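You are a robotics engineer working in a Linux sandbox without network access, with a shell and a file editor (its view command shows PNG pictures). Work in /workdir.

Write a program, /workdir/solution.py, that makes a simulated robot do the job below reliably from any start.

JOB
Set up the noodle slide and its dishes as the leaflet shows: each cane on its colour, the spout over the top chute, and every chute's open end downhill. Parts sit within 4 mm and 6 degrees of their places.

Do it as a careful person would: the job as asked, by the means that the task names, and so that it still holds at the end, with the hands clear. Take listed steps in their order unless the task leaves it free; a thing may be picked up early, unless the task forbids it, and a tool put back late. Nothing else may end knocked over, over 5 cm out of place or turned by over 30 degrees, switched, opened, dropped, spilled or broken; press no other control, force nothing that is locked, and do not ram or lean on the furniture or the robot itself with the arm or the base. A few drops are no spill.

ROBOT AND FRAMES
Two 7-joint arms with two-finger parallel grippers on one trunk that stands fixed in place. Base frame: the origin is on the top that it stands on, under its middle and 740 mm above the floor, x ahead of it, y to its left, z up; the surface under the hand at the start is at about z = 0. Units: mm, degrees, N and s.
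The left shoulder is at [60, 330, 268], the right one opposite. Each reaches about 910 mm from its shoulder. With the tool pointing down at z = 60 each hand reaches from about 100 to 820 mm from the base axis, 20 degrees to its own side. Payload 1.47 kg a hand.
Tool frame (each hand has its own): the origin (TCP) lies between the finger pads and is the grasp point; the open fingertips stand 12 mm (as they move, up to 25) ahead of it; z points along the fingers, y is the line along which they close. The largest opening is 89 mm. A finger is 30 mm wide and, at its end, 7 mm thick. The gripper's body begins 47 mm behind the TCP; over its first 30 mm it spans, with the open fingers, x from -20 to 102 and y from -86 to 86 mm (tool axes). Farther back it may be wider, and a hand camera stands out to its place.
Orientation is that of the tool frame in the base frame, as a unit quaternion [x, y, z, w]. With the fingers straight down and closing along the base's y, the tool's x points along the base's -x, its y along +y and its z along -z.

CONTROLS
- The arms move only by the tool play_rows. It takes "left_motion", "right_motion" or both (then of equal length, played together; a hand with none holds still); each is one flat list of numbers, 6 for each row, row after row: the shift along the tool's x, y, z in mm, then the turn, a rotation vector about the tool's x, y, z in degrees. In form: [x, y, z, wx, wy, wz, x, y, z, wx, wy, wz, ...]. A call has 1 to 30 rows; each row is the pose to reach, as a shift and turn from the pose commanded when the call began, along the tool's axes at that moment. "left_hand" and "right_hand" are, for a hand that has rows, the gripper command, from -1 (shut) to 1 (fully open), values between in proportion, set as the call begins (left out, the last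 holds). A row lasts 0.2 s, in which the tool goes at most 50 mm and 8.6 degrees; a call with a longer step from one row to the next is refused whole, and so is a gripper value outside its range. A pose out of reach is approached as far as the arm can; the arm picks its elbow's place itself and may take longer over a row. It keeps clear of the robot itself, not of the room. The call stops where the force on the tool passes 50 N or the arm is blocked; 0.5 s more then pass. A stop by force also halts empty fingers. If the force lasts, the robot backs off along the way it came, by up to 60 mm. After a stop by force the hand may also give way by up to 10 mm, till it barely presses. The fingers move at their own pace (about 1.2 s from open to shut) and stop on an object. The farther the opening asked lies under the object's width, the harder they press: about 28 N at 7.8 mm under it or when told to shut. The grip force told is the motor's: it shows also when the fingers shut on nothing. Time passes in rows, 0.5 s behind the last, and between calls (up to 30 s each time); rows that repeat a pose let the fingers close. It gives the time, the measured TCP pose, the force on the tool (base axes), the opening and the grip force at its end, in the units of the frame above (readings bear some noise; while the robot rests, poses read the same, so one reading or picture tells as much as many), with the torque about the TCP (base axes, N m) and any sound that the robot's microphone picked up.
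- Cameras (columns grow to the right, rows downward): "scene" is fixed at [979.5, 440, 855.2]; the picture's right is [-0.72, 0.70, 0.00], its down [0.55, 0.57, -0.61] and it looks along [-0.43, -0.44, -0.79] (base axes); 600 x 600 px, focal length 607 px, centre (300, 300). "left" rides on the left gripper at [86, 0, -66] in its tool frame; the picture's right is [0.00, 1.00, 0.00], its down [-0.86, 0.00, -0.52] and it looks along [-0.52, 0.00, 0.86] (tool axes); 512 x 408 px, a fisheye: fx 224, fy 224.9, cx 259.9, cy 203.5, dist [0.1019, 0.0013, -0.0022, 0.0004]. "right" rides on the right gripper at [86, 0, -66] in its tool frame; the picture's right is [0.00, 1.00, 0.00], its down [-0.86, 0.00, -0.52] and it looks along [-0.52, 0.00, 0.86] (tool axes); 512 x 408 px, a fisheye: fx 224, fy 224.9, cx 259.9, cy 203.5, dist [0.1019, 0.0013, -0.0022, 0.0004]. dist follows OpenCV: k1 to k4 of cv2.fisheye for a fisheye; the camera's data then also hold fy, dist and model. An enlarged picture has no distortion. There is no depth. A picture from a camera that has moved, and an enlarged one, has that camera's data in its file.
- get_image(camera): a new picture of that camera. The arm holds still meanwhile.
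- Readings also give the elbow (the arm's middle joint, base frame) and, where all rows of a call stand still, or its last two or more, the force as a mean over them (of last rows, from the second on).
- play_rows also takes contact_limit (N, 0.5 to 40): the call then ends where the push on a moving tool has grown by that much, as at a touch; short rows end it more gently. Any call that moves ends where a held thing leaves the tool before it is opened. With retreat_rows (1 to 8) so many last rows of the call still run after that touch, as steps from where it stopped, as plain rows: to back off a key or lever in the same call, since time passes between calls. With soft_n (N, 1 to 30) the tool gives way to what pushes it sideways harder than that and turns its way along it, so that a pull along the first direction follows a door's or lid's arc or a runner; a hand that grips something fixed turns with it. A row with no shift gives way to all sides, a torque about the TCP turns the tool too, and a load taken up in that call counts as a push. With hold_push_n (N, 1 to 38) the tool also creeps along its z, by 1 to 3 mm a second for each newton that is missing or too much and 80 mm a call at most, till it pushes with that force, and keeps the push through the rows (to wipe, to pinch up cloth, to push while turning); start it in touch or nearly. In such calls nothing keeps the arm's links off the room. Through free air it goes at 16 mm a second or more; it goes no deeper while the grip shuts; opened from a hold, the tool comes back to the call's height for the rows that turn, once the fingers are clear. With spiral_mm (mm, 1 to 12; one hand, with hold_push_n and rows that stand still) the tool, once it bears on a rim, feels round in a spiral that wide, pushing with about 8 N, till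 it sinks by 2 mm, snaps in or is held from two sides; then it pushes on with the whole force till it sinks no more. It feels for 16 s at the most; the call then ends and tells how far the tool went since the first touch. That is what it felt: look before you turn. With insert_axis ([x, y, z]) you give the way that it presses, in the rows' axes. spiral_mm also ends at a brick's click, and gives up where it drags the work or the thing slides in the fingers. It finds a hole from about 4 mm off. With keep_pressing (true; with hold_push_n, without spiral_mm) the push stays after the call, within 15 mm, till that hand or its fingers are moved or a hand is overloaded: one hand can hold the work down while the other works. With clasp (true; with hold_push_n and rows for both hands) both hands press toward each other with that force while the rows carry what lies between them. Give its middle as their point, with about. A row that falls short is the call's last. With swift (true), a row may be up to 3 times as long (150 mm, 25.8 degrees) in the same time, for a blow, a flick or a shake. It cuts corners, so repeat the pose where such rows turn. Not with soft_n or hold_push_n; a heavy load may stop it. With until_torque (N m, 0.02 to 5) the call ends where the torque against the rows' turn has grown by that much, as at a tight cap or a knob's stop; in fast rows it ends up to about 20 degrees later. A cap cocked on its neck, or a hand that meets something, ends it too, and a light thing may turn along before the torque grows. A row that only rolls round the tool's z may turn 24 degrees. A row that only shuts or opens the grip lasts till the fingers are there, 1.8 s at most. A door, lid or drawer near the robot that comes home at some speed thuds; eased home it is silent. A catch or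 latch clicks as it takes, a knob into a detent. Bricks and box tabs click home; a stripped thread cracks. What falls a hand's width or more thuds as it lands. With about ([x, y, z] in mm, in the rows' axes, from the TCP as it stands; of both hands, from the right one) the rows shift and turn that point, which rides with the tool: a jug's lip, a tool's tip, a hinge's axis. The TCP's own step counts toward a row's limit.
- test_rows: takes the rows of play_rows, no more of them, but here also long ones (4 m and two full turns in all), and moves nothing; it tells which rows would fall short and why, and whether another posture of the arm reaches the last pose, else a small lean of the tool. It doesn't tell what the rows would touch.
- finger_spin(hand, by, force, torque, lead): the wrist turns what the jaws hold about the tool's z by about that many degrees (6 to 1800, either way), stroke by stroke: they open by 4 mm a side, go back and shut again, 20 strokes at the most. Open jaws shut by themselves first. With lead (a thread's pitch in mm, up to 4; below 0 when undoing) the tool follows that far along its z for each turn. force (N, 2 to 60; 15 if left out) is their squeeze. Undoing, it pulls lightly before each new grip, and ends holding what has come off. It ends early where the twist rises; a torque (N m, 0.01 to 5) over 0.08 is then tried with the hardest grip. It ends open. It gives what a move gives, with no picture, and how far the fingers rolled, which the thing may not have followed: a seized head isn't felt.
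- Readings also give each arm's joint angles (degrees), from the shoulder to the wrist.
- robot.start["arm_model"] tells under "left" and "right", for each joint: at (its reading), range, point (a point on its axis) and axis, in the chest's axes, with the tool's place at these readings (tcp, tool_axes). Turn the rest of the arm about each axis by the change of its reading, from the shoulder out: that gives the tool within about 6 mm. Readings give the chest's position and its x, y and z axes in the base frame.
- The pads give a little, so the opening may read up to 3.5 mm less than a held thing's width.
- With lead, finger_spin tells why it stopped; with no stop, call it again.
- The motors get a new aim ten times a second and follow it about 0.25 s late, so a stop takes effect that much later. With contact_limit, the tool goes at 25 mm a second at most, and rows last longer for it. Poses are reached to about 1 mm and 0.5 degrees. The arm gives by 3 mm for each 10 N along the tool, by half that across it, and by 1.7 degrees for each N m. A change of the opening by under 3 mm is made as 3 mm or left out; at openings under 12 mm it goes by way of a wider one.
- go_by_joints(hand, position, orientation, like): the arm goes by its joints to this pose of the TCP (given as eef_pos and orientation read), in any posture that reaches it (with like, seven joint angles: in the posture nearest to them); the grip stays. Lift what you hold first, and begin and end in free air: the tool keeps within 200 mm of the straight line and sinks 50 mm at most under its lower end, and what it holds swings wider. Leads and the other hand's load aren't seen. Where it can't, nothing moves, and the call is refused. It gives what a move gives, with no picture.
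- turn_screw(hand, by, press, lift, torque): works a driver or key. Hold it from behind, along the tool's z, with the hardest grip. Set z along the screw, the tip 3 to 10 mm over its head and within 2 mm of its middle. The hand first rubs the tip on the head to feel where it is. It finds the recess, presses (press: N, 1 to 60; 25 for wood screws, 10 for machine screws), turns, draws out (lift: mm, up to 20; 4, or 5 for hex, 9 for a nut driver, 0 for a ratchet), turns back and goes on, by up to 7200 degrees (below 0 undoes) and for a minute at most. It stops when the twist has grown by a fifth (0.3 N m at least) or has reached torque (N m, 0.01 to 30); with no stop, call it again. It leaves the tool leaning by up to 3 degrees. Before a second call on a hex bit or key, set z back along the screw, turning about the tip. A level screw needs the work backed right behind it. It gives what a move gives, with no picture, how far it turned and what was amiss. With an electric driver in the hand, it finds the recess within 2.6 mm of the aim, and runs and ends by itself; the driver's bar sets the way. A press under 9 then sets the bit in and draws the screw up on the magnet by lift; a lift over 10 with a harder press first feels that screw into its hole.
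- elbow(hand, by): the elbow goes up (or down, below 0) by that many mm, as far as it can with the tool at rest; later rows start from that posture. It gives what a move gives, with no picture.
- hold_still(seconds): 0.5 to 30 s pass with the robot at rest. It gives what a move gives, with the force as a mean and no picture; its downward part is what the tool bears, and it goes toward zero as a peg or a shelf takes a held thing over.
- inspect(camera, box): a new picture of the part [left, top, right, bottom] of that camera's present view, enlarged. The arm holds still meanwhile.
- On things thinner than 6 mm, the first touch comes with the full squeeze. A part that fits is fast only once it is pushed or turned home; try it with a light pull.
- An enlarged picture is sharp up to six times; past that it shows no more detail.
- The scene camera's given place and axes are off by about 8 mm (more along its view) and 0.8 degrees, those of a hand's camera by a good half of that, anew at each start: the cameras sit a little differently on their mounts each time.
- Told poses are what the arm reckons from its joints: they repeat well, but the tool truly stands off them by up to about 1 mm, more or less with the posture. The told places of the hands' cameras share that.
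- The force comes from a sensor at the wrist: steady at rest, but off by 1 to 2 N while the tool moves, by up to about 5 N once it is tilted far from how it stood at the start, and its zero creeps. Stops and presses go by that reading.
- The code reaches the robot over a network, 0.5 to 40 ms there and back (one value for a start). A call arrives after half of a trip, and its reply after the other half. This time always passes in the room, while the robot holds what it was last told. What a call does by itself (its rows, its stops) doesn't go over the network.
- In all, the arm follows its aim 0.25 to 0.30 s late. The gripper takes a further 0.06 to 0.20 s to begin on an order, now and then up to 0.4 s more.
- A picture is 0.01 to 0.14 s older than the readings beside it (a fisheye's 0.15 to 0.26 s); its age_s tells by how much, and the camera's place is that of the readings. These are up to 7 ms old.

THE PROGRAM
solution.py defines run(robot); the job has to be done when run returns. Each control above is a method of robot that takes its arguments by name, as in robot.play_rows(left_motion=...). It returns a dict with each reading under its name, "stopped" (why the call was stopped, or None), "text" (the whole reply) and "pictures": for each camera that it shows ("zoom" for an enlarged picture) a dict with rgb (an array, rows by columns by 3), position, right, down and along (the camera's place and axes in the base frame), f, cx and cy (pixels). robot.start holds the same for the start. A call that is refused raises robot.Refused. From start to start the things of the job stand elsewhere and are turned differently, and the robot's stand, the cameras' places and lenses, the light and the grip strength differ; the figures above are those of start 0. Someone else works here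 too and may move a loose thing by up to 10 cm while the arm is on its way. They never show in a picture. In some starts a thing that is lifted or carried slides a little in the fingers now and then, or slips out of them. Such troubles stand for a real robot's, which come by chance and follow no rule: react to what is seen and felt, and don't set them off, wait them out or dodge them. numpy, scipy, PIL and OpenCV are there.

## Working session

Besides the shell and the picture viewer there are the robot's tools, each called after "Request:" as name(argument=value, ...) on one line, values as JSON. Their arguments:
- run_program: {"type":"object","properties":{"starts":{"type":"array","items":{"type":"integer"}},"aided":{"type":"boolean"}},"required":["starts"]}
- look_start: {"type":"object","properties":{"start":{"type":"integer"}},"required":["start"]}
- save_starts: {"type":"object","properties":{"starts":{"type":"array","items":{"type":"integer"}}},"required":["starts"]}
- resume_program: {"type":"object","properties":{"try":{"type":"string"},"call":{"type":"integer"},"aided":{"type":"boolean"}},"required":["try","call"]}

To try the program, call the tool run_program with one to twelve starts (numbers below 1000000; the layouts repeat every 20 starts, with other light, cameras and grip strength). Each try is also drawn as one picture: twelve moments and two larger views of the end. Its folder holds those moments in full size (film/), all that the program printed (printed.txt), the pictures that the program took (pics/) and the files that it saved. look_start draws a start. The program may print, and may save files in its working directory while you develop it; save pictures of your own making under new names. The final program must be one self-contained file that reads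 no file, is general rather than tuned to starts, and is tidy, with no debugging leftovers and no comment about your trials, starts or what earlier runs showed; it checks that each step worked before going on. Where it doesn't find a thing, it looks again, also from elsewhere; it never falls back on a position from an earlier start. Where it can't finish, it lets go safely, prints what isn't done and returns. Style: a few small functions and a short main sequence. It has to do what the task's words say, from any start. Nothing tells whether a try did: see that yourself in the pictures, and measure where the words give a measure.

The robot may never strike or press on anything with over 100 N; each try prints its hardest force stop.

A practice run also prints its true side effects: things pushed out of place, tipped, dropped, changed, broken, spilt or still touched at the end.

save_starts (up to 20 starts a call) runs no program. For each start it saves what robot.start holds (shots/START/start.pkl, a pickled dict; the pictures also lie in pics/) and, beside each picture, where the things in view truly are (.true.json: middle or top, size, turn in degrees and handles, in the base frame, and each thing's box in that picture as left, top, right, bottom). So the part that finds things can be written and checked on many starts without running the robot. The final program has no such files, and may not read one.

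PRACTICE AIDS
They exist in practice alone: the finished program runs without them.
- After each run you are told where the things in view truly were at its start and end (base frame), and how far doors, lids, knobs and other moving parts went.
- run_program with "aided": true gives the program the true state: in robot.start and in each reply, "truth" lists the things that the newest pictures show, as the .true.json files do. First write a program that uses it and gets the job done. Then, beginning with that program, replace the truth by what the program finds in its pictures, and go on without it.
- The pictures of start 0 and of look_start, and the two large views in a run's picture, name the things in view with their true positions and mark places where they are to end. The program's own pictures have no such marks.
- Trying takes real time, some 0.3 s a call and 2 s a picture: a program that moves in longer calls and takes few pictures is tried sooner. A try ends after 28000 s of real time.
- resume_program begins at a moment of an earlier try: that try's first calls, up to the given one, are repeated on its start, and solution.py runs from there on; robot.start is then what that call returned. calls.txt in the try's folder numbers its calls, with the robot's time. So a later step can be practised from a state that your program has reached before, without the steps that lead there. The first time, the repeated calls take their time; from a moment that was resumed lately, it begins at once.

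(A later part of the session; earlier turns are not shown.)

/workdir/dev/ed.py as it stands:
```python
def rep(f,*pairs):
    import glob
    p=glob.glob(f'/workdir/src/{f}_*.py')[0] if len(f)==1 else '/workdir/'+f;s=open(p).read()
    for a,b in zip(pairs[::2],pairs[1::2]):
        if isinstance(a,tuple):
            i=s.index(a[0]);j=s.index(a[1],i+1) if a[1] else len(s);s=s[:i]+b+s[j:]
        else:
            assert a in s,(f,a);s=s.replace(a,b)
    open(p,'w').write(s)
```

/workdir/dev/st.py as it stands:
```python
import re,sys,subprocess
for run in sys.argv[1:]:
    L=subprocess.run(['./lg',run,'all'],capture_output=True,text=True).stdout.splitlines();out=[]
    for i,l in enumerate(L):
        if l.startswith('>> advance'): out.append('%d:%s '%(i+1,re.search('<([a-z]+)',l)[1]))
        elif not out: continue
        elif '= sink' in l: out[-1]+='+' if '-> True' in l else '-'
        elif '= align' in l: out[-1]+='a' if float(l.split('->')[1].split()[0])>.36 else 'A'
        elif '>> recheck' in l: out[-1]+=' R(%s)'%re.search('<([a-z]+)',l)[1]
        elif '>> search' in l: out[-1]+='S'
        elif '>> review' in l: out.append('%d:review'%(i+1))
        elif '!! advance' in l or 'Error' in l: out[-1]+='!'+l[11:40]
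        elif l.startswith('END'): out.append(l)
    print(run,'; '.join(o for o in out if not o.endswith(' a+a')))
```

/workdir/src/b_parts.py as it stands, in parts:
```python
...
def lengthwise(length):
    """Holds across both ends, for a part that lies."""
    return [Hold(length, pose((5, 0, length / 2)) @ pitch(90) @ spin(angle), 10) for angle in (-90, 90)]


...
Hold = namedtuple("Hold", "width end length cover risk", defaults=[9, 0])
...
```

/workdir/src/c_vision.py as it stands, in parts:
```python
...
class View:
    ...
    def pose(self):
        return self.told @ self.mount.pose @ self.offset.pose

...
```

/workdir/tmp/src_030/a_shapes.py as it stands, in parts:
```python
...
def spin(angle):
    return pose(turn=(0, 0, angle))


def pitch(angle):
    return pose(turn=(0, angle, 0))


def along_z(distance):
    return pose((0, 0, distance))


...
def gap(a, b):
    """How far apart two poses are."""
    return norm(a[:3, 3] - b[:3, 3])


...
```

```bash
cd /workdir && cat tmp/t46.py; cat dev/snap.py; cat dev/mkresume.py; cat dev/drop.py; ls runs 2>/dev/null | tail -15; ls
```

```text
from off import *
r=Run('030_start114')
for kind,x,z in(('yellow cane',504,10.8),('yellow cane',504,12.5),('yellow cane',590,12),('blue cane',530,11),('blue cane',600,12),('red cane',560,12.5),('red cane',620,11.5)):
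    r.at(142);T=r.table();y=next(t for t in T.loose if t.kind=='yellow cane')
    if kind!=y.kind:
        T.remove(y);T.built.append(T.empty[0]);T.remove(next(t for t in T.loose if t.kind==kind));y=Thing(kind,y.pose);T.loose.append(y)
        for o in [t for t in T.loose if t.kind==kind and t is not y]:T.remove(o)
    y.pose=pose((x-y.middle[0],0,z-y.middle[2]))@y.pose;seat=next(s for s in T.empty if s.kind==kind);print('--',kind,x,z)
    for _ in range(6):
        t0=time.time();p=next(filter(None,plans(T,seat,[])),None)
        if not p:print('none');break
        print(pstr(p,T),'%.0fs'%(time.time()-t0));T.remove(p.thing);T.add(Thing(p.thing.kind,p.seat.pose))
        if p.seat is seat:break
from off import *
# snap.py run cols size snap[:views,..] ...
r=Run(sys.argv[1]);ims=[];lab=[]
for a in sys.argv[4:]:
    if '_' in a: r=Run(a);continue
    if a=='f': ims.append(r.D['final']);lab.append(a);continue
    i,_,vs=a.partition(':');r.at(int(i),[int(x) for x in vs.split(',')] if vs else None)
    T=r.args+[t for t in r.things if all(t.kind!=x.kind or gap(t.pose,x.pose)>15 for x in r.args)]
    for v in r.views: ims.append(draw(v,T,int(sys.argv[3])/v.size[0]));lab.append(f's{i} v{v.n}')
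mont(ims,int(sys.argv[2]),int(sys.argv[3]),labels=lab)
# mkresume.py RUN SNAP -> solution.py that starts from the knowledge at that snap
from off import *
import base64,os
ALL={}
for a in sys.argv[1:]:
    name,i,*hint=a.split(':');r=Run(name);sn=r.D['snaps'][int(i)];s=int(name.split('start')[1].split('_')[0])
    S=r.D.get('start') or pickle.load(open(f'/workdir/shots/{s}/start.pkl','rb'))
    S={k:v for k,v in S.items() if k not in('truth','text')};S['pictures']={k:{**p,'rgb':p['rgb'][:,:,:0]} for k,p in S['pictures'].items()}
    t=[float(l.split()[1]) for l in open(f'/workdir/runs/{name}/calls.txt') if l.split()[0]==str(sn['call'])][0]
    ALL[t]=S,sn,[np.array([*map(float,h.split(',')),0]) for h in hint];print(name,'call',sn['call'],t)
open('/workdir/tmp/resume.py','w').write('''

import base64 as _b64
_ALL=_pk.loads(_b64.b64decode(%r))
_ri=Rig.__init__
def _rinit(self,robot):
    global _S,_SN,_H
    _S,_SN,_H=_ALL[min(_ALL,key=lambda t:abs(t-robot.start['t']))]
    class R: start={**_S,**robot.start,'pictures':_S['pictures']}
    _ri(self,R);self.robot=robot
    for k,(m,cr,seat) in _SN['cams'].items():
        c=self.cameras[k];c.mount.pose=m;c.cream=cr;c.seat=seat
Rig.__init__=_rinit
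def _survey(T):
    _G['table']=T;_G['stack']=[]
    for k,p in _SN['built']+_SN['loose']:
        t=Thing(k,p)
        if k=='base':T.set_base(p)
        elif k=='leaflet' or 'tray' in k:T.fixed[k]=t
        else:T.add(t)
    T.hints=_H
    for a in T.rig.arms.values():a.outward=FREE if norm(T.fixed['leaflet'].points-a.shoulder,axis=1).min()>140 else CRAMPED
Table.survey=_survey
'''%base64.b64encode(pickle.dumps(ALL)))
os.system('/workdir/build tmp/resume.py')


# ---- practice harness: lets parts fall in mid-carry
_tr=Arm.travel
def _travel(self,corners):
    if 'rg' not in _G:_G['rg']=np.random.default_rng(int(abs(sum(self.rig.robot.start['left_eef_pos']))*10)+int(self.rig.robot.start['pictures']['scene']['rgb'].sum()));_G['dropped']=set()
    rg=_G['rg'];k=len(_G['table'].built)
    if self.load and k not in _G['dropped']:
        _G['dropped'].add(k)
        if rg.random()<0.25:
            w=self.path([self.pose,*corners],28);_tr(self,w[:1+rg.integers(min(len(w),12 if rg.random()<.5 else 99))]);_log('!! advance DROP',_fmt(self.held))
            self.load=None;self.grip(self.opening+12);self.rig.robot.hold_still(seconds=2);_G['n']+=1
            raise Setback('dropped for practice')
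    return _tr(self,corners)
Arm.travel=_travel
028_start95
029_start84
029_start97
030_start100
030_start102
030_start104
030_start106
030_start107
030_start108
030_start111
030_start112
030_start114
030_start115
030_start119
030_start125
__pycache__
build
dev
lg
log.txt
lq
pics
py
runs
shots
solution.py
src
start0
tmp
```

```bash
cd /workdir && cat src/f_table.py; cat src/d_robot.py
```

```text
# ---------------------------------------------------------------- what is on the table

# Scores for how well the pictures bear out a thing's pose.
SURE, LIKELY, DOUBTFUL = 0.65, 0.52, 0.36
# Where to look first.
MIDDLE = np.array([550.0, -40.0, 0.0])
SIDES = {"dish tray": np.array([470.0, -350.0, 0.0]), "cane tray": np.array([470.0, 270.0, 0.0])}


def attitudes(kind, fallen):
    """Turns in which a part may rest: as it is laid out, or after a fall."""
    if not fallen:
        tilts = [(0, 0), (37, 0), (90, 0)] if kind == "spout" else [(0, 0)]
    elif kind == "chute":
        tilts = itertools.product((0, 35, 70, 95, 135, 180), (-40, -20, 0, 20, 40))
    else:
        tilts = itertools.product(range(0, 91, 15) if "cane" in kind else range(0, 181, 30), [0])
    step = (1100 if fallen else 650) / SHAPES[kind].radius
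    return [spin(yaw) @ pose(turn=(slope, 0, 0)) @ pitch(tilt) @ spin(90) for tilt, slope in tilts
            for yaw in spaced(0, 360, step if kind in KEYED else step / (abs(np.sin(np.radians(tilt))) + 1e-3))]


def sight(model, yaws, views, centre, half_width, depth=0):
    """The best match for a big, level thing near centre, or None; it may seem up to depth off the table."""
    spots = centre * (1, 1, 0) + grid(*[spaced(-half_width, half_width, 5)] * 2, 0)
    things = distinct(guesses(model, [spin(yaw) for yaw in yaws], views, spots), 5)
    for thing in things:
        home_in(thing, views, [], (4, 4, 0.6 * depth, 0.03 * depth, 0.03 * depth, 2))
        fit([thing], views, {thing: (9, 9, depth, 0.05 * depth, 0.05 * depth, 2)}, [])
    rated = {thing: match(thing, views, [])[0] for thing in things}
    return max((thing for thing in things if rated[thing] > 0.42), key=rated.get, default=None)


def track(thing, views, others, slack=3):
    """Follows a big, level thing that may have slid by about slack mm."""
    home_in(thing, views, others, (slack, slack, 0, 0, 0, slack / 3), (slack / 2, 2, 1))
    fit([thing], views, {thing: (3, 3, 0, 0, 0, 1)}, others)


class Table:
    """What is known to stand on the table: the base with its filled seats, the fixed things and the loose parts."""

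    def __init__(self, rig):
        self.rig, self.base, self.fixed = rig, None, {}
        self.seats = [Seat(kind, seat, depth, kind not in KEYED) for kind, seat, depth in STEPS]
        self.built, self.loose, self.hints = [], [], []

    @property
    def things(self):
        return [thing for thing in (self.base, *self.fixed.values()) if thing] + self.built + self.loose

    @property
    def empty(self):
        return [seat for seat in self.seats if seat not in self.built]

    @property
    def uppermost(self):
        """The built parts that bear no other; they vouch for those under them, which they hide."""
        return [seat for seat in self.built if not any(map(seat.bears, self.built))]

    @property
    def missing(self):
        return Counter(seat.kind for seat in self.empty) - Counter(thing.kind for thing in self.loose)

    def add(self, thing):
        """Notes a part as built if it sits in its seat, else as loose."""
        if "cane" in thing.kind and thing.lean > 90:
            thing.pose = thing.pose @ either_way_up(thing.shape.middle[2])[1]
        seat = next((seat for seat in self.empty if seat.holds(thing)), None)
        if seat:
            self.built += [lower for lower in self.empty if lower.bears(seat)] + [seat]
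        else:
            self.loose.append(thing)

    def remove(self, thing):
        self.built = [seat for seat in self.built if seat is not thing]
        self.loose = [part for part in self.loose if part is not thing]

    def go(self, arm, end):
        """Takes the hand to end: an empty one high over everything, a loaded one low.

        A cane is held deep enough to slide far down in the fingers, and gets room for that where there is some.
        """
        def corners(loads, lowest=0, detours=(0, 60, -60, 120, -120)):
            cloud = cloud_of(self.things) if self.base else np.empty((0, 3))
            shapes = hand_shape(round(arm.opening)), CAMERA_SHAPE, *loads
            return route(arm, arm.pose, end, shapes, cloud, lowest, detours, least=8)

        if arm.load:
            load, sagged = (arm.load.shape.moved(inv(arm.pose) @ along_z(-sag) @ arm.held.pose) for sag in (0, 12))
            way = ("cane" in arm.load.kind and corners([load, sagged])) or corners([load])
        else:
            way = corners([], HEADROOM, (0,))
        if not way:
            raise Setback(f"the {arm.name} hand has no clear way")
        arm.travel(way)

    def park(self, but=None):
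        for arm in self.rig.arms.values():
            if arm is not but and gap(arm.pose, arm.park) > 20:
                self.go(arm, arm.park)

    def circle(self, centre, radius, angles, lean=0.35, arm=None):
        """Views of a place by a hand's camera, from these sides."""
        arm = arm or min(self.rig.arms.values(), key=lambda a: norm(a.shoulder - centre))
        self.park(but=arm)
        views = []
        for angle, roll in zip(angles, itertools.cycle((50, 150, 240, 150))):
            self.go(arm, arm.viewpoint(centre, lean * spin(angle * arm.side)[:2, 0], roll))
            arm.grip(OPEN)
            views += self.rig.look(ball(centre, radius), arm.name)
        return views

    def look_round(self, centre, radius, angles=(180, 80, -30)):
        self.park()
        return self.rig.look(ball(centre + 30 * UP, radius + 30), "scene") + self.circle(centre, radius, angles)

    def find_base(self):
        for by_hand, centre in itertools.product((False, True), (MIDDLE, *SIDES.values())):
            views = self.circle(centre, 260, [180]) if by_hand else self.rig.look(ball(centre, 260), "scene")
            base = sight(Thing("base"), range(0, 360, 4), views, centre, 150, 20)
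            if base:
                return base
        raise Setback("the base is not to be seen")

    def calibrate(self):
        """Finds the base, and from it how each camera truly sits and how it renders colours."""
        base = self.find_base()
        yaw, centre = as_row(base.pose)[5], base.middle * (1, 1, 0)
        views = self.rig.look(ball(centre, 200), "scene")
        views += [view for arm in self.rig.arms.values() for view in self.circle(centre, 175, (180, 90, 0), arm=arm)]
        sighted = {view: sight(base, [yaw], [view], centre, 60, 20) for view in views}
        marks = grid((-100, 0, 100), (-80, 0, 80), BOARD_TOP)
        pixels = {view: view.project(apply(thing.pose, marks)) for view, thing in sighted.items() if thing}
        if len({view.camera for view in pixels}) < 3:
            raise Setback("a camera does not show the base")
        play = {camera.mount: (6, 6, 15, 0.7, 0.7, 0.7) for camera in self.rig.cameras.values()}

        def misfit(values):
            base.pose = pose(centre + (*values[:2], 0)) @ spin(yaw + values[2])
            for mount, row in zip(play, values[3:].reshape(3, 6) * list(play.values())):
                mount.pose = pose(row[:3], row[3:])
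            errors = [view.project(apply(base.pose, marks)) - seen for view, seen in pixels.items()]
            return np.r_[np.ravel(errors), values[3:]]

        misfit(least_squares(misfit, np.zeros(21)).x)
        play.update({view.offset: (0.5, 0.5, 0.5, 0.1, 0.1, 0.1) for view in views[1:]})
        fit([base], pixels, {base: (5, 5, 0, 0, 0, 2), **play}, [], (2, 2, 1.5, 1, 1))
        rings = apply(base.pose, np.vstack([(x, y, BOARD_TOP + 6) + (RING_BORE[kind] + 2) * radials(20, 4)
                                            for kind in RINGS for x, y in RINGS[kind]]))
        for view in pixels:
            view.camera.cream = np.median(tints(view.sample(view.project(rings)[None])[0]), 0)
        self.set_base(base.pose)

    def set_base(self, at):
        self.base = Thing("base", at)
        for seat, step in zip(self.seats, STEPS):
            seat.pose = at @ step.seat
        for thing in self.loose:
            self.remove(thing)
            self.add(thing)

    def find_leaflet(self):
        """Finds the leaflet, which stands between the robot and the base, so as to keep clear of it."""
        self.park()
        behind = self.base.middle * (0.4, 1, 1)
        views = self.rig.look(ball(behind + 100 * UP, 400), "scene")
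        views += [view for arm in self.rig.arms.values()
                  for view in self.circle(behind + (50, 150 * arm.side, 0), 260, [25], 0.6, arm)]
        leaflet = sight(Thing("leaflet"), np.arange(-30, 31, 1.5), views, behind, 220, 20)
        if not leaflet:
            raise Setback("the leaflet is not to be seen")
        self.fixed["leaflet"] = leaflet
        for arm in self.rig.arms.values():
            arm.outward = FREE if norm(leaflet.points - arm.shoulder, axis=1).min() > 140 else CRAMPED

    def survey(self):
        """Finds the base, the leaflet, the trays and the parts that are laid out."""
        self.park()
        self.calibrate()
        self.find_leaflet()
        for tray, side in SIDES.items():
            views = self.look_round(side, 260)
            self.fixed[tray] = sight(Thing(tray), np.arange(-30, 31, 1.5), views, side, 150)
            self.search(views, side, 290, fallen=False)

    def study(self, thing):
        """Looks closely at a thing from several sides, and tells whether it is there."""
        angles, lean = ((0, 90, 180, 270), 0.7) if thing.lean > 15 else ((130, 0), 0.45)
        views = self.circle(thing.middle, thing.shape.radius + 20, angles, lean)
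        views += self.rig.look(ball(thing.middle, thing.shape.radius + 20), "scene")
        pin_down(thing, views, self.things, rivals=tipped(thing))
        score, shown = match(thing, views, self.things)
        return score > LIKELY and shown > 0.7

    def spots(self, centre, radius, fallen):
        """Where round centre a part may rest; one that has fallen may lie on top of anything."""
        spots = centre * (1, 1, 0) + grid(*[spaced(-radius, radius, 7 if fallen else 5)] * 2, 3)
        if fallen:
            cloud = cloud_of([self.base, *self.built, *self.loose])
            above = np.vstack([spots + height * UP for height in range(7, 210, 7)])
            propped = KDTree(cloud).query(above, distance_upper_bound=25)[0] < 25
            spots = np.vstack([spots, above[propped | (above[:, 2] < 22)]])
        return spots[spots[:, 0] > 170]

    def search(self, views, centre, radius, fallen):
        """Looks in the views for the missing parts round centre."""
        spots = self.spots(centre, radius, fallen)
        for keyed in (False, True):
            found = []
            for kind, count in self.missing.items():
                if (kind in KEYED) == keyed or (keyed and not fallen):
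                    guessed = guesses(Thing(kind), attitudes(kind, fallen), views, spots, self.things)
                    if fallen:
                        spread = (5, 5, 5, *SHAPES[kind].turns(8).clip(0, 15))
                        guessed = [(home_in(thing, views, self.things, spread), thing)
                                   for thing in distinct(guessed, 20, self.things)]
                    found += distinct(guessed, count + 3, self.things)
            for thing in sorted(found, key=lambda thing: -pin_down(thing, views, self.things)):
                if self.missing[thing.kind] and not thing.clashes(self.things) and self.confirm(thing, views):
                    self.add(thing)

    def confirm(self, thing, views):
        """Whether a part that seems to show in the views is there; in doubt a hand goes to look."""
        score, shown = match(thing, views, self.things)
        return (score > SURE and shown > 2.5 and thing.lean < 15) or (score > 0.47 and self.study(thing))

    def complete(self):
        """Searches till no part is missing: near where one was lost, then all over the table from other sides."""
        rounds = [(hint * (1, 1, 0), 150, (180, 80, -30)) for hint in self.hints]
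        near = self.hints[0] if self.hints else MIDDLE
        rounds += [(place, 220, (120, 20, -100)) for place in sorted(grid((350, 600), (-400, -40, 320), 0),
                                                                    key=lambda place: norm(place - near))]
        for centre, radius, angles in rounds:
            if self.missing:
                self.search(self.look_round(centre, radius + 30, angles), centre, radius, fallen=True)
        self.hints = []

    def recheck(self, thing):
        """Looks whether a part is still about where it was."""
        self.remove(thing)
        seen = thing.copy()
        if self.study(seen):
            self.add(seen)
        else:
            self.hints.append(thing.middle)

    def follow_base(self, views):
        """Finds the base again, with all that is built on it; it slides easily."""
        into = inv(self.base.pose)
        solids = [solid.moved(into @ thing.pose) for thing in (self.base, *self.built) for solid in thing.shape.solids]
        whole = Thing("base", self.base.pose, Shape(solids, 3.5))
        track(whole, views, self.loose)
        if match(whole, views, self.loose)[0] < DOUBTFUL:
            views = self.look_round(whole.middle, 260)
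            whole = sight(whole, as_row(whole.pose)[5] + np.arange(-45, 46, 3), views, whole.middle, 140)
        if not whole:
            raise Setback("the base is not to be seen")
        self.set_base(whole.pose)

    def watch(self):
        """Checks that everything is still where it was, and finds what is not."""
        self.park()
        views = self.rig.look(ball(self.base.middle + 70 * UP, 210), "scene")
        self.follow_base(views)
        for tray, side in SIDES.items():
            if any(norm(thing.middle - side) < 320 for thing in self.loose):
                views += self.rig.look(ball(side + 30 * UP, 290), "scene")
                if self.fixed[tray]:
                    track(self.fixed[tray], views, self.things)
        track(self.fixed["leaflet"], views, self.things, 8)
        for thing in self.uppermost + self.loose:
            score, shown = match(thing, views, self.things)
            if shown > 0.4 and score < DOUBTFUL:
                self.recheck(thing)
        self.complete()

    def review(self):
        """Measures the built parts once more, from several sides."""
        views = self.look_round(self.base.middle + 40 * UP, 190)
        fit([self.base, *self.built], views, {view.offset: VIEW_PLAY for view in views}, self.things)
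        for seat in self.uppermost:
            seen = seat.copy()
            score = pin_down(seen, views, [thing for thing in self.things if thing is not seat], rivals=tipped(seen))
            if score < LIKELY or not (seat.holds(seen) or match(seat, views, self.things)[0] > 0.8 * score):
                self.recheck(seat)

    def align(self, thing, views, rivals, slack=3):
        """Fits a part and the views together, so that it is known against what it is to sit on."""
        play = {view.offset: VIEW_PLAY for view in views}
        others = [*self.things, thing]
        on_base = self.base.shape.distance(apply(inv(self.base.pose), [thing.middle * (1, 1, 0)]))[0] < 1
        anchors = [self.base, *self.built] if on_base else [self.fixed[tray] for tray in SIDES if self.fixed[tray]]
        anchors = [anchor for anchor in anchors if anchor.kind != "basket"]
        fit(anchors, views, play, others, (3, 2, 1.5))
        score = pin_down(thing, views, others, slack, known=True, rivals=rivals)
        fit([*anchors, thing], views, {thing: (2, 2, 2, 1.5, 1.5, 3), **play}, others, (1.5, 1, 0.8, 0.6))
        in_place = not on_base or sum(evidence(anchor, views, others) for anchor in anchors) > 0
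        return max(score, match(thing, views, others)[0]) if in_place else 0


# ---------------------------------------------------------------- the robot

OPEN = 88.8
HEADROOM = 300
# How far an arm turns outwards. Its shoulder then swings forwards, where the leaflet may stand.
CRAMPED, FREE = 15, 35
UPPER_ARM, FOREARM, FOREARM_OFFSET, WRIST_OFFSET, WRIST_DEPTH = 298, 351, 130, 76, 247


class Setback(Exception):
    """Something went wrong that another try may mend."""


def behind(tools, distance):
    return tools[..., :3, 3] - distance * tools[..., :3, 2]


class Arm:
    """One arm: where it reaches, how it moves, and the load in its fingers (a thing in the tool's frame)."""

    def __init__(self, rig, name):
        self.rig, self.name, self.side = rig, name, 1 if name == "left" else -1
        self.shoulder = np.add(rig.state["chest position"], rig.state["arm_model"][name]["point"][0])
        self.aim, self.load, self.load_width, self.outward = self.pose, None, 0, CRAMPED

    @property
    def pose(self):
        turn = Rotation.from_quat(self.rig.state[self.name + "_orientation"]).as_rotvec(degrees=True)
        return pose(self.rig.state[self.name + "_eef_pos"], turn)

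    @property
    def opening(self):
        return self.rig.state[self.name + "_gripper_width"]

    @property
    def held(self):
        return self.load and self.load.copy(self.pose @ self.load.pose)

    @property
    def park(self):
        x, y, _ = self.shoulder + 330 * spin(self.side * self.outward)[:3, 0]
        return self.tool(np.array([x, y, 360]), -UP, 50)

    def tool(self, position, direction, roll):
        """The pose that points in direction, with the camera rolled that far from the shoulder's side."""
        z = unit(direction)
        y = unit(np.cross(z, self.shoulder - position))
        matrix = pose(position)
        matrix[:3, :3] = np.c_[np.cross(y, z), y, z]
        return matrix @ spin(-self.side * roll)

    def shoulder_from(self, tools):
        """The shoulder's x, y and z in the frame of each tool pose."""
        return np.einsum("...ij,...i->j...", tools[..., :3, :3], self.shoulder - tools[..., :3, 3])

    def roll(self, tools):
        x, y, _ = self.shoulder_from(tools)
        return np.degrees(np.arctan2(self.side * y, x)) % 360

    def heading(self, tools):
        """How far the arm is turned inwards at these poses."""
        out = behind(tools, WRIST_DEPTH) - self.shoulder
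        return np.degrees(np.arctan2(-self.side * out[..., 1], out[..., 0]))

    def strain(self, tools):
        """0 for a pose within easy reach, more near the arm's limits, and infinite beyond them."""
        x, y, z = self.shoulder_from(tools)
        stretch = np.hypot(np.hypot(x, y) - WRIST_OFFSET, z + WRIST_DEPTH)
        ahead, left, _ = np.moveaxis(behind(tools, 200), -1, 0)
        excess = np.clip([(stretch - 590) / 42, (260 - stretch) / 110, (abs(self.roll(tools) - 168) - 120) / 30,
                          (200 - np.hypot(x, y)) / 80, (300 - np.hypot(ahead, left)) / 70, (200 - ahead) / 60,
                          (-self.side * left - 220) / 80], 0, None)
        return np.where(excess.max(0) > 1, np.inf, (excess ** 2).sum(0))

    def joints(self, tools):
        """Where the elbow, kept up, and the wrist are at these poses."""
        back, axis = behind(tools, WRIST_DEPTH), tools[..., :3, 2]
        wrist = back + WRIST_OFFSET * unit(np.cross(axis, np.cross(self.shoulder - back, axis)))
        stretch, out = norm(wrist - self.shoulder, axis=-1, keepdims=True), unit(wrist - self.shoulder)
        along = (UPPER_ARM ** 2 - FOREARM ** 2 + stretch ** 2) / (2 * stretch)
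        rise = np.sqrt((UPPER_ARM ** 2 - along ** 2).clip(0))
        return self.shoulder + along * out + rise * unit(UP - out[..., 2:] * out), wrist

    def limbs(self, tool):
        """Points along the upper arm and the forearm."""
        elbow, wrist = self.joints(tool)
        return np.vstack([np.linspace(self.shoulder, elbow, 8), np.linspace(elbow, wrist, 10)])

    def effort(self, tools):
        """What speaks against these poses, whatever stands about; a straight wrist makes the tool stray."""
        elbow, wrist = self.joints(tools)
        forearm = wrist - elbow - FOREARM_OFFSET * UP
        tilt, bend = angle_between(tools[..., :3, 2], -UP), angle_between(tools[..., :3, 2], forearm)
        heading, depth = self.heading(tools), self.shoulder[2] - behind(tools, WRIST_DEPTH)[..., 2]
        excess = [tilt / 30, (28 - bend) / 8, (heading - 35) / 15, (-heading - self.outward) / 15, (depth - 70) / 40]
        return np.where(tilt < 81, self.strain(tools) + (np.clip(excess, 0, None) ** 2).sum(0), np.inf)

    def raised(self, tool, height):
        """The pose lifted to that height, or as near to it as the arm reaches."""
        lifted = (along_z(lift) @ tool for lift in np.arange(height - tool[2, 3], 0, -10))
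        return next((higher for higher in lifted if self.strain(higher) < np.inf), tool)

    def viewpoint(self, target, lean, roll):
        """A pose over everything from which the camera sees target, with about this lean and roll."""
        options = grid(*[np.linspace(-1, 1, 11)] * 2, 1, range(50, 300, 45))
        behind_lens = pitch(25) @ pose(-self.rig.cameras[self.name].seat[:3, 3])
        tools = np.array([self.tool(target + option[:3] * max(420 - target[2], 220), -option[:3], option[3])
                          for option in options]) @ behind_lens
        misses = norm((options - (*lean, 1, roll)) / (0.2, 0.2, 1, 60), axis=1) ** 2
        overturn = ((-self.heading(tools) - self.outward).clip(0) / 5) ** 2
        return tools[(2 * self.strain(tools) + misses + overturn + 50 * (tools[:, 2, 2] > -0.6)).argmin()]

    def way(self, start, end, step=42):
        """Poses at most step apart on a straight way that keeps the wrist within its range."""
        first, last = (np.r_[p[:3, 3], p[:3, 2], self.roll(p)] for p in (start, end))
        for count in itertools.count(int(gap(start, end) / step) + 1):
            poses = [self.tool(v[:3], v[3:6], v[6]) for v in np.linspace(first, last, count + 1)]
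            if max(norm((b - a)[:3, :3]) for a, b in zip(poses, poses[1:])) < 0.18:
                return poses[1:]

    def path(self, corners, step):
        legs = [(start, end) for start, end in zip(corners, corners[1:]) if norm(end - start) > 0.01]
        return [tool for start, end in legs for tool in (*self.way(start, end, step), end)]

    def follow(self, poses, **options):
        """Goes through the poses, and tells whether it reached the last.

        Rows count from the arm's aim, about which the measured pose scatters a little.
        """
        for first in range(0, len(poses), 30):
            part = poses[first:first + 30]
            drift = as_row(inv(self.aim) @ self.pose)
            drift *= 0.4 if norm(drift) < 1.5 else 1
            into = inv(self.aim @ pose(drift[:3], drift[3:]))
            rows = np.ravel([as_row(into @ target) for target in part]).tolist()
            reply = self.rig.call("play_rows", **{self.name + "_motion": rows}, **options)
            self.aim = part[-1]
            if self.load and (self.opening < self.load_width / 2 or "left the tool" in str(reply["stopped"])):
                self.load = None
                raise Setback("it slipped out of the fingers")
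            if reply["stopped"] or not is_near(self.pose, part[-1], 7, 2.5):
                return False
        return True

    def slide(self, end, step=15, **options):
        return self.follow(self.way(self.pose, end, step) + [end], **options)

    def swing(self, end):
        """Goes to a nearby pose in free air by the joints, which undoes the twist that rows put into the arm."""
        now = self.rig.state[self.name + "_joint angles"]
        like = [self.heading(end), now[1], 0, now[3], 0, now[5], self.roll(end) - 180]
        reply = self.rig.call("go_by_joints", hand=self.name, position=end[:3, 3].tolist(),
                              orientation=Rotation.from_matrix(end[:3, :3]).as_quat().tolist(),
                              like=[float(angle) for angle in like])
        self.aim = end
        return not reply["stopped"]

    def carry(self, poses):
        """Follows the poses in stages, and lifts the elbow again where it has swung out to the side."""
        for first in range(0, len(poses), 10):
            if self.rig.state[self.name + "_elbow"][2] < self.joints(self.pose)[0][2] - 20:
                with suppress(Setback):
                    self.rig.call("elbow", hand=self.name, by=100)
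            if not self.follow(poses[first:first + 10]):
                return False
        return True

    def travel(self, corners):
        """Goes through the corners: by the joints while empty and high up, else by rows."""
        poses = self.path([self.pose, *corners], 28 if self.load else 42)
        for free, (*part,) in itertools.groupby(poses, lambda tool: not self.load and tool[2, 3] > HEADROOM - 1):
            if free:
                hops = [hop for hop in part[-1:0:-7][::-1] if self.strain(hop) < np.inf]
                through = (self.pose[2, 3] > HEADROOM - 45 or self.follow(part[:1])) and all(map(self.swing, hops))
            else:
                through = self.carry(self.way(self.pose, part[0]) + part[1:])
            if not through:
                raise Setback(f"the {self.name} arm did not get through")

    def grip(self, opening):
        if abs(opening - self.opening) > 1:
            self.rig.call("play_rows", **{self.name + "_motion": [0] * 6,
                                          self.name + "_hand": 2 * min(opening, OPEN) / OPEN - 1})


class Rig:
    """The robot with its newest readings."""

    def __init__(self, robot):
        self.robot, self.state = robot, dict(robot.start)
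        self.arms = {name: Arm(self, name) for name in ("left", "right")}
        self.cameras = {name: Camera(robot.start["pictures"][name], self.carrier(name))
                        for name in (*self.arms, "scene")}

    def call(self, control, **arguments):
        try:
            reply = getattr(self.robot, control)(**arguments)
        except self.robot.Refused as refusal:
            raise Setback(f"the robot refused: {refusal}") from refusal
        self.state.update(reply)
        return reply

    def carrier(self, camera_name):
        return self.arms[camera_name].pose if camera_name in self.arms else np.eye(4)

    def look(self, points, *camera_names):
        """Enlarged views of these points, from those of the cameras that have them in sight.

        A picture is older than the pose told with it, so a hand first comes to rest.
        """
        views = []
        for name in camera_names:
            if name in self.arms:
                self.call("hold_still", seconds=0.5)
            left, top, right, bottom = box = self.cameras[name].box(self.carrier(name), points)
            if min(right - left, bottom - top) > 20:
                picture = self.call("inspect", camera=name, box=box)["pictures"]["zoom"]
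                parts = [Thing("hand", arm.pose, hand_shape(round(arm.opening))) for arm in self.arms.values()]
                parts += [Thing("camera", arm.pose, CAMERA_SHAPE) for arm in self.arms.values() if arm.name != name]
                views.append(View(picture, self.cameras[name], parts))
        return views
```

```bash
cd /workdir && ./py - <<'E'
from ed import rep
rep('b','''def lengthwise(length):
    """Holds across both ends, for a part that lies."""
    return [Hold(length, pose((5, 0, length / 2)) @ pitch(90) @ spin(angle), 10) for angle in (-90, 90)]


def cane_holds(length):
    """A firm hold anywhere along a cane, and shallow ones for a cane that lies in a gap."""
    over = pose((14, 0, length / 2)) @ pitch(90)
    across_ends = [Hold(length, over @ spin(angle), 9, risk=8) for angle in (-90, 90) if length < 70]
    return [Hold(24, along_z(length), length), Hold(23, over, 9, risk=10), *across_ends]
''','''def lengthwise(length, off_axis=0, risk=0):
    """Holds across both ends, for a part that lies."""
    side = pose((off_axis + 5, 0, length / 2)) @ pitch(90)
    return [Hold(length, side @ spin(angle), 10, risk=risk) for angle in (-90, 90)]


def cane_holds(length):
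    """Anywhere along a cane; a short one that lies in a gap can also be taken by what stands out of it."""
    return [Hold(24, along_z(length), length), *(lengthwise(length, 9, risk=8) if length < 70 else [])]
''')
E
./build; awk 'length>120{print FILENAME": "FNR": "length}' src/*.py; timeout 550 ./py tmp/t46.py
```

```text
1859 solution.py
-- yellow cane 504 10.8
yellow cane right w50/72 c14.0 [504. 137.  34.   1.  20.] r130 -> [ 503. -400.   41.    5.   -2.] r217 seat c0 lean 88 e0.6 c5.1 e0.1 c0.7 40s
yellow cane right w24/46 c4.3 [ 515. -377.   40.  -32.  -32.] r316 -> [652.   1.  66.  20. -33.] r99 seat c0 lean 0 e3.4 c3.2 e2.4 c0.0 5s
-- yellow cane 504 12.5
yellow cane right w50/72 c14.0 [504. 139.  35.   1.  15.] r133 -> [ 492. -388.   40.    1.    1.] r36 seat c0 lean 88 e0.5 c4.3 e0.2 c0.6 51s
yellow cane right w24/46 c4.3 [ 515. -377.   40.  -32.  -32.] r316 -> [652.   1.  66.  20. -33.] r99 seat c0 lean 0 e3.4 c3.2 e2.4 c0.0 5s
-- yellow cane 590 12
yellow cane right w50/72 c14.0 [590. 139.  36.   1.  10.] r130 -> [ 571. -392.   43.    6.    8.] r124 seat c0 lean 88 e0.2 c4.1 e0.1 c0.4 39s
yellow cane right w24/46 c3.8 [ 560. -385.   41.   19.  -19.] r53 -> [ 578. -322.   44.   -0.  -60.] r291 seat c6 lean 0 e1.7 c3.3 e4.6 c0.2 6s
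yellow cane right w24/46 c2.3 [ 579. -347.   54.   -3.   10.] r70 -> [663. -19.  64.  -0.  10.] r113 seat c0 lean 0 e0.1 c0.0 e0.1 c0.6 3s
-- blue cane 530 11
none
-- blue cane 600 12
none
-- red cane 560 12.5
chute left w9/19 c7.6 [523. 283.  59.  34. -20.] r248 -> [452. 359.  49. -51.  17.] r232 seat c4 lean 88 e1.8 c3.6 e3.5 c1.9 10s
blue cane right w24/46 c1.5 [485. 257.  88.  -5.  20.] r122 -> [ 498. -412.   87.    5.  -19.] r254 seat c0 lean 0 e1.3 c0.0 e0.4 c0.0 8s
chute right w9/19 c5.9 [591. 274.  60.  34.  10.] r148 -> [ 595. -328.   49.   10.   52.] r161 seat c0 lean 88 e3.7 c1.1 e3.4 c0.5 10s
blue cane right w24/46 c1.6 [420. 184.  88.  -7.   7.] r278 -> [ 598. -413.   87.    0.  -10.] r85 seat c0 lean 0 e1.3 c0.0 e0.1 c0.0 7s
none
-- red cane 620 11.5
chute left w9/19 c7.6 [523. 283.  59.  34. -20.] r248 -> [452. 359.  49. -51.  17.] r232 seat c4 lean 88 e1.8 c3.6 e3.5 c1.9 12s
none
```

```bash
cd /workdir && ./py dev/mkresume.py 030_start114:142; cat tmp/t21.py; cat tmp/t24.py
```

```text
1882 solution.py
030_start114 call 475 748.5
exec(open('tmp/mk.py').read())
for s in map(int,sys.argv[1:]):
    T=mk(s);t0=time.time();print('layout',s,flush=True)
    for st in T.seats:
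        t1=time.time()
        if not solve(T,st,show=False):break
        if time.time()-t1>8:print('   slow',st.kind,'%.0f'%(time.time()-t1))
exec(open('tmp/mk.py').read())
def case(seed):
    rg=np.random.default_rng(seed)
    s=rg.integers(20);k=rg.integers(17);T=upto(mk(s),k);st=T.seats[k]
    t=[t for t in T.loose if t.kind==st.kind][0];T.remove(t)
    cl=cloud_of(T.things)
    for _ in range(400):
        f=rg.random()**1.3;p=(t.middle*(1-f)+st.middle*f+rg.normal(size=3)*45)*(1,1,0)
        att=spin(rg.random()*360)@(pose(turn=(rg.choice([75,-75,90,180]),0,0)) if t.kind=='chute' else pitch({'lid':40,'basin':0,'basket':0}.get(t.kind,90))@spin(rg.choice([20,160])+0.))
        x=t.resting(att,p);p[2]=cl[KDTree(x.points[:,:2]).query(cl[:,:2],distance_upper_bound=4)[0]<3,2].max(initial=0)
        x=t.resting(att,p)
        if p[2]<(12 if seed%3 else 37) and p[0]>220:break
    T.loose.append(x);return s,k,T,st,x
if __name__=='__main__':
  for seed in range(int(sys.argv[1]),int(sys.argv[2])):
    s,k,T,st,x=case(seed);print(seed,'L',s,k,x.kind,x.middle.round(),'lean %.0f'%x.lean,flush=True)
    print('  ->',solve(T,st,show=False),flush=True)
```

Request:
resume_program(try="030_start114", call=475)

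```text
start 114: the program ran to its end; ended at 1587 s after 517 calls; force stops 0; side effects: none; picture: runs/031_start114/film.png
truly, at the start (base frame, mm): noodle slide base middle [586.0, -13.0, 18.0], turned 89.0 degrees; basin middle [650.0, -255.0, 23.0], turned 90.0 degrees; draining basket middle [651.0, -386.0, 28.0], turned -17.0 degrees; dipping cup middle [545.0, -235.0, 29.0], turned 90.0 degrees; dipping cup middle [542.0, -329.0, 29.0], turned 153.0 degrees; ginger pot middle [511.0, -394.0, 22.0], turned 88.0 degrees; pot lid middle [417.0, -390.0, 20.0], turned -33.0 degrees; yellow banded cane middle [361.0, 323.0, 25.0], turned -70.0 degrees; yellow banded cane middle [481.0, 216.0, 31.0], turned 90.0 degrees; bamboo chute middle [681.0, 277.0, 36.0], turned 90.0 degrees; blue banded cane middle [418.0, 185.0, 54.0], turned 177.0 degrees; blue banded cane middle [484.0, 259.0, 54.0], turned 60.0 degrees; bamboo chute middle [613.0, 277.0, 36.0], turned 90.0 degrees; red banded cane middle [436.0, 336.0, 76.0], turned 90.0 degrees; red banded cane middle [480.0, 376.0, 76.0], turned 90.0 degrees; bamboo chute middle [545.0, 277.0, 36.0], turned 90.0 degrees
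truly, at the end (base frame, mm): noodle slide base middle [586.0, -13.0, 18.0], turned 89.0 degrees; basin middle [646.0, -91.0, 33.0], turned 94.0 degrees; draining basket middle [646.0, -91.0, 42.0], turned 69.0 degrees; dipping cup middle [566.0, -41.0, 39.0], turned 145.0 degrees; dipping cup middle [587.0, 29.0, 39.0], turned 163.0 degrees; ginger pot middle [558.0, -111.0, 32.0], turned -126.0 degrees; pot lid middle [557.0, -111.0, 55.0], turned -127.0 degrees; yellow banded cane middle [664.0, 63.0, 41.0], turned -176.0 degrees; yellow banded cane middle [663.0, -16.0, 41.0], turned 144.0 degrees; bamboo chute middle [664.0, 24.0, 83.0], turned -91.0 degrees; blue banded cane middle [533.0, 90.0, 64.0], turned -99.0 degrees; blue banded cane middle [613.0, 88.0, 64.0], turned -27.0 degrees; bamboo chute middle [573.0, 89.0, 128.0], turned -1.0 degrees; red banded cane middle [507.0, 38.0, 86.0], turned -130.0 degrees; red banded cane middle [505.0, -41.0, 86.0], turned 82.0 degrees; bamboo chute middle [506.0, -2.0, 173.0], turned 89.0 degrees
blue cane: it slipped out of the fingers
red cane: it slipped out of the fingers
The noodle slide is set up.
```

View /workdir/runs/031_start114/film.png

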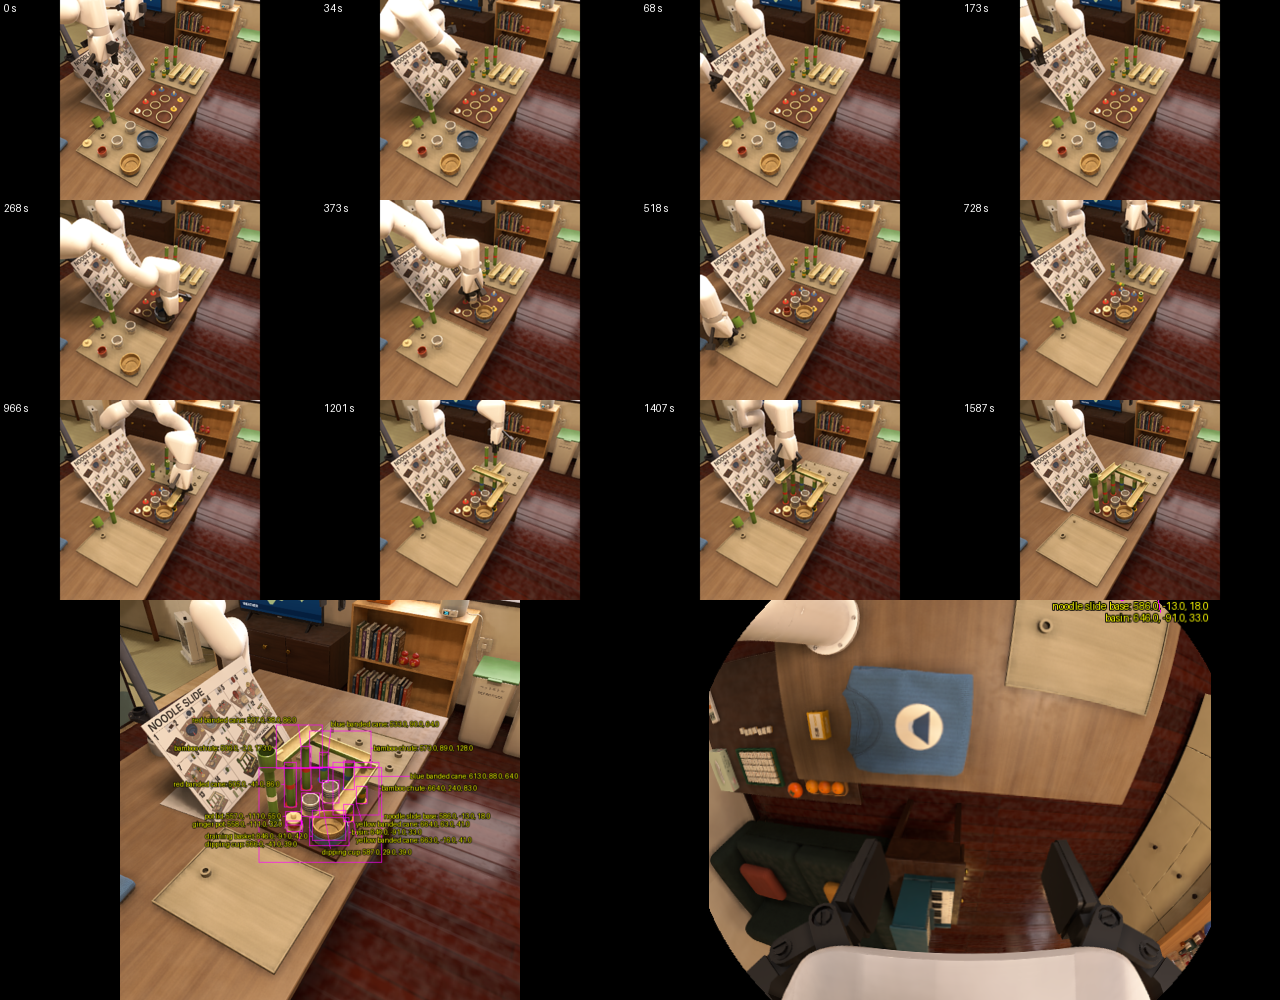

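```bash
cd /workdir && ./py dev/st.py 031_start114 030_start125 | cut -c1-220 | head -70
```

```text
031_start114 21:yellow a+a R(yellow); 153:blue !it slipped out of the fingersS; 272:red !it slipped out of the fingersS; 400:spout aaa+a; 434:review; END mem 534 leaflet <leaflet [353.9 19.3 5.7 -0.5 0.1 4.7] > real 1189
030_start125 139:basket a+a R(basket); 234:pot  R(pot)!the fingers did not get hold S; 272:pot a+a R(pot); 311:lid a-------aa+a; 663:spout aaaa+a R(spout); 716:spout  R(spout)!the right arm did not get thr; 762:spout a+a
```

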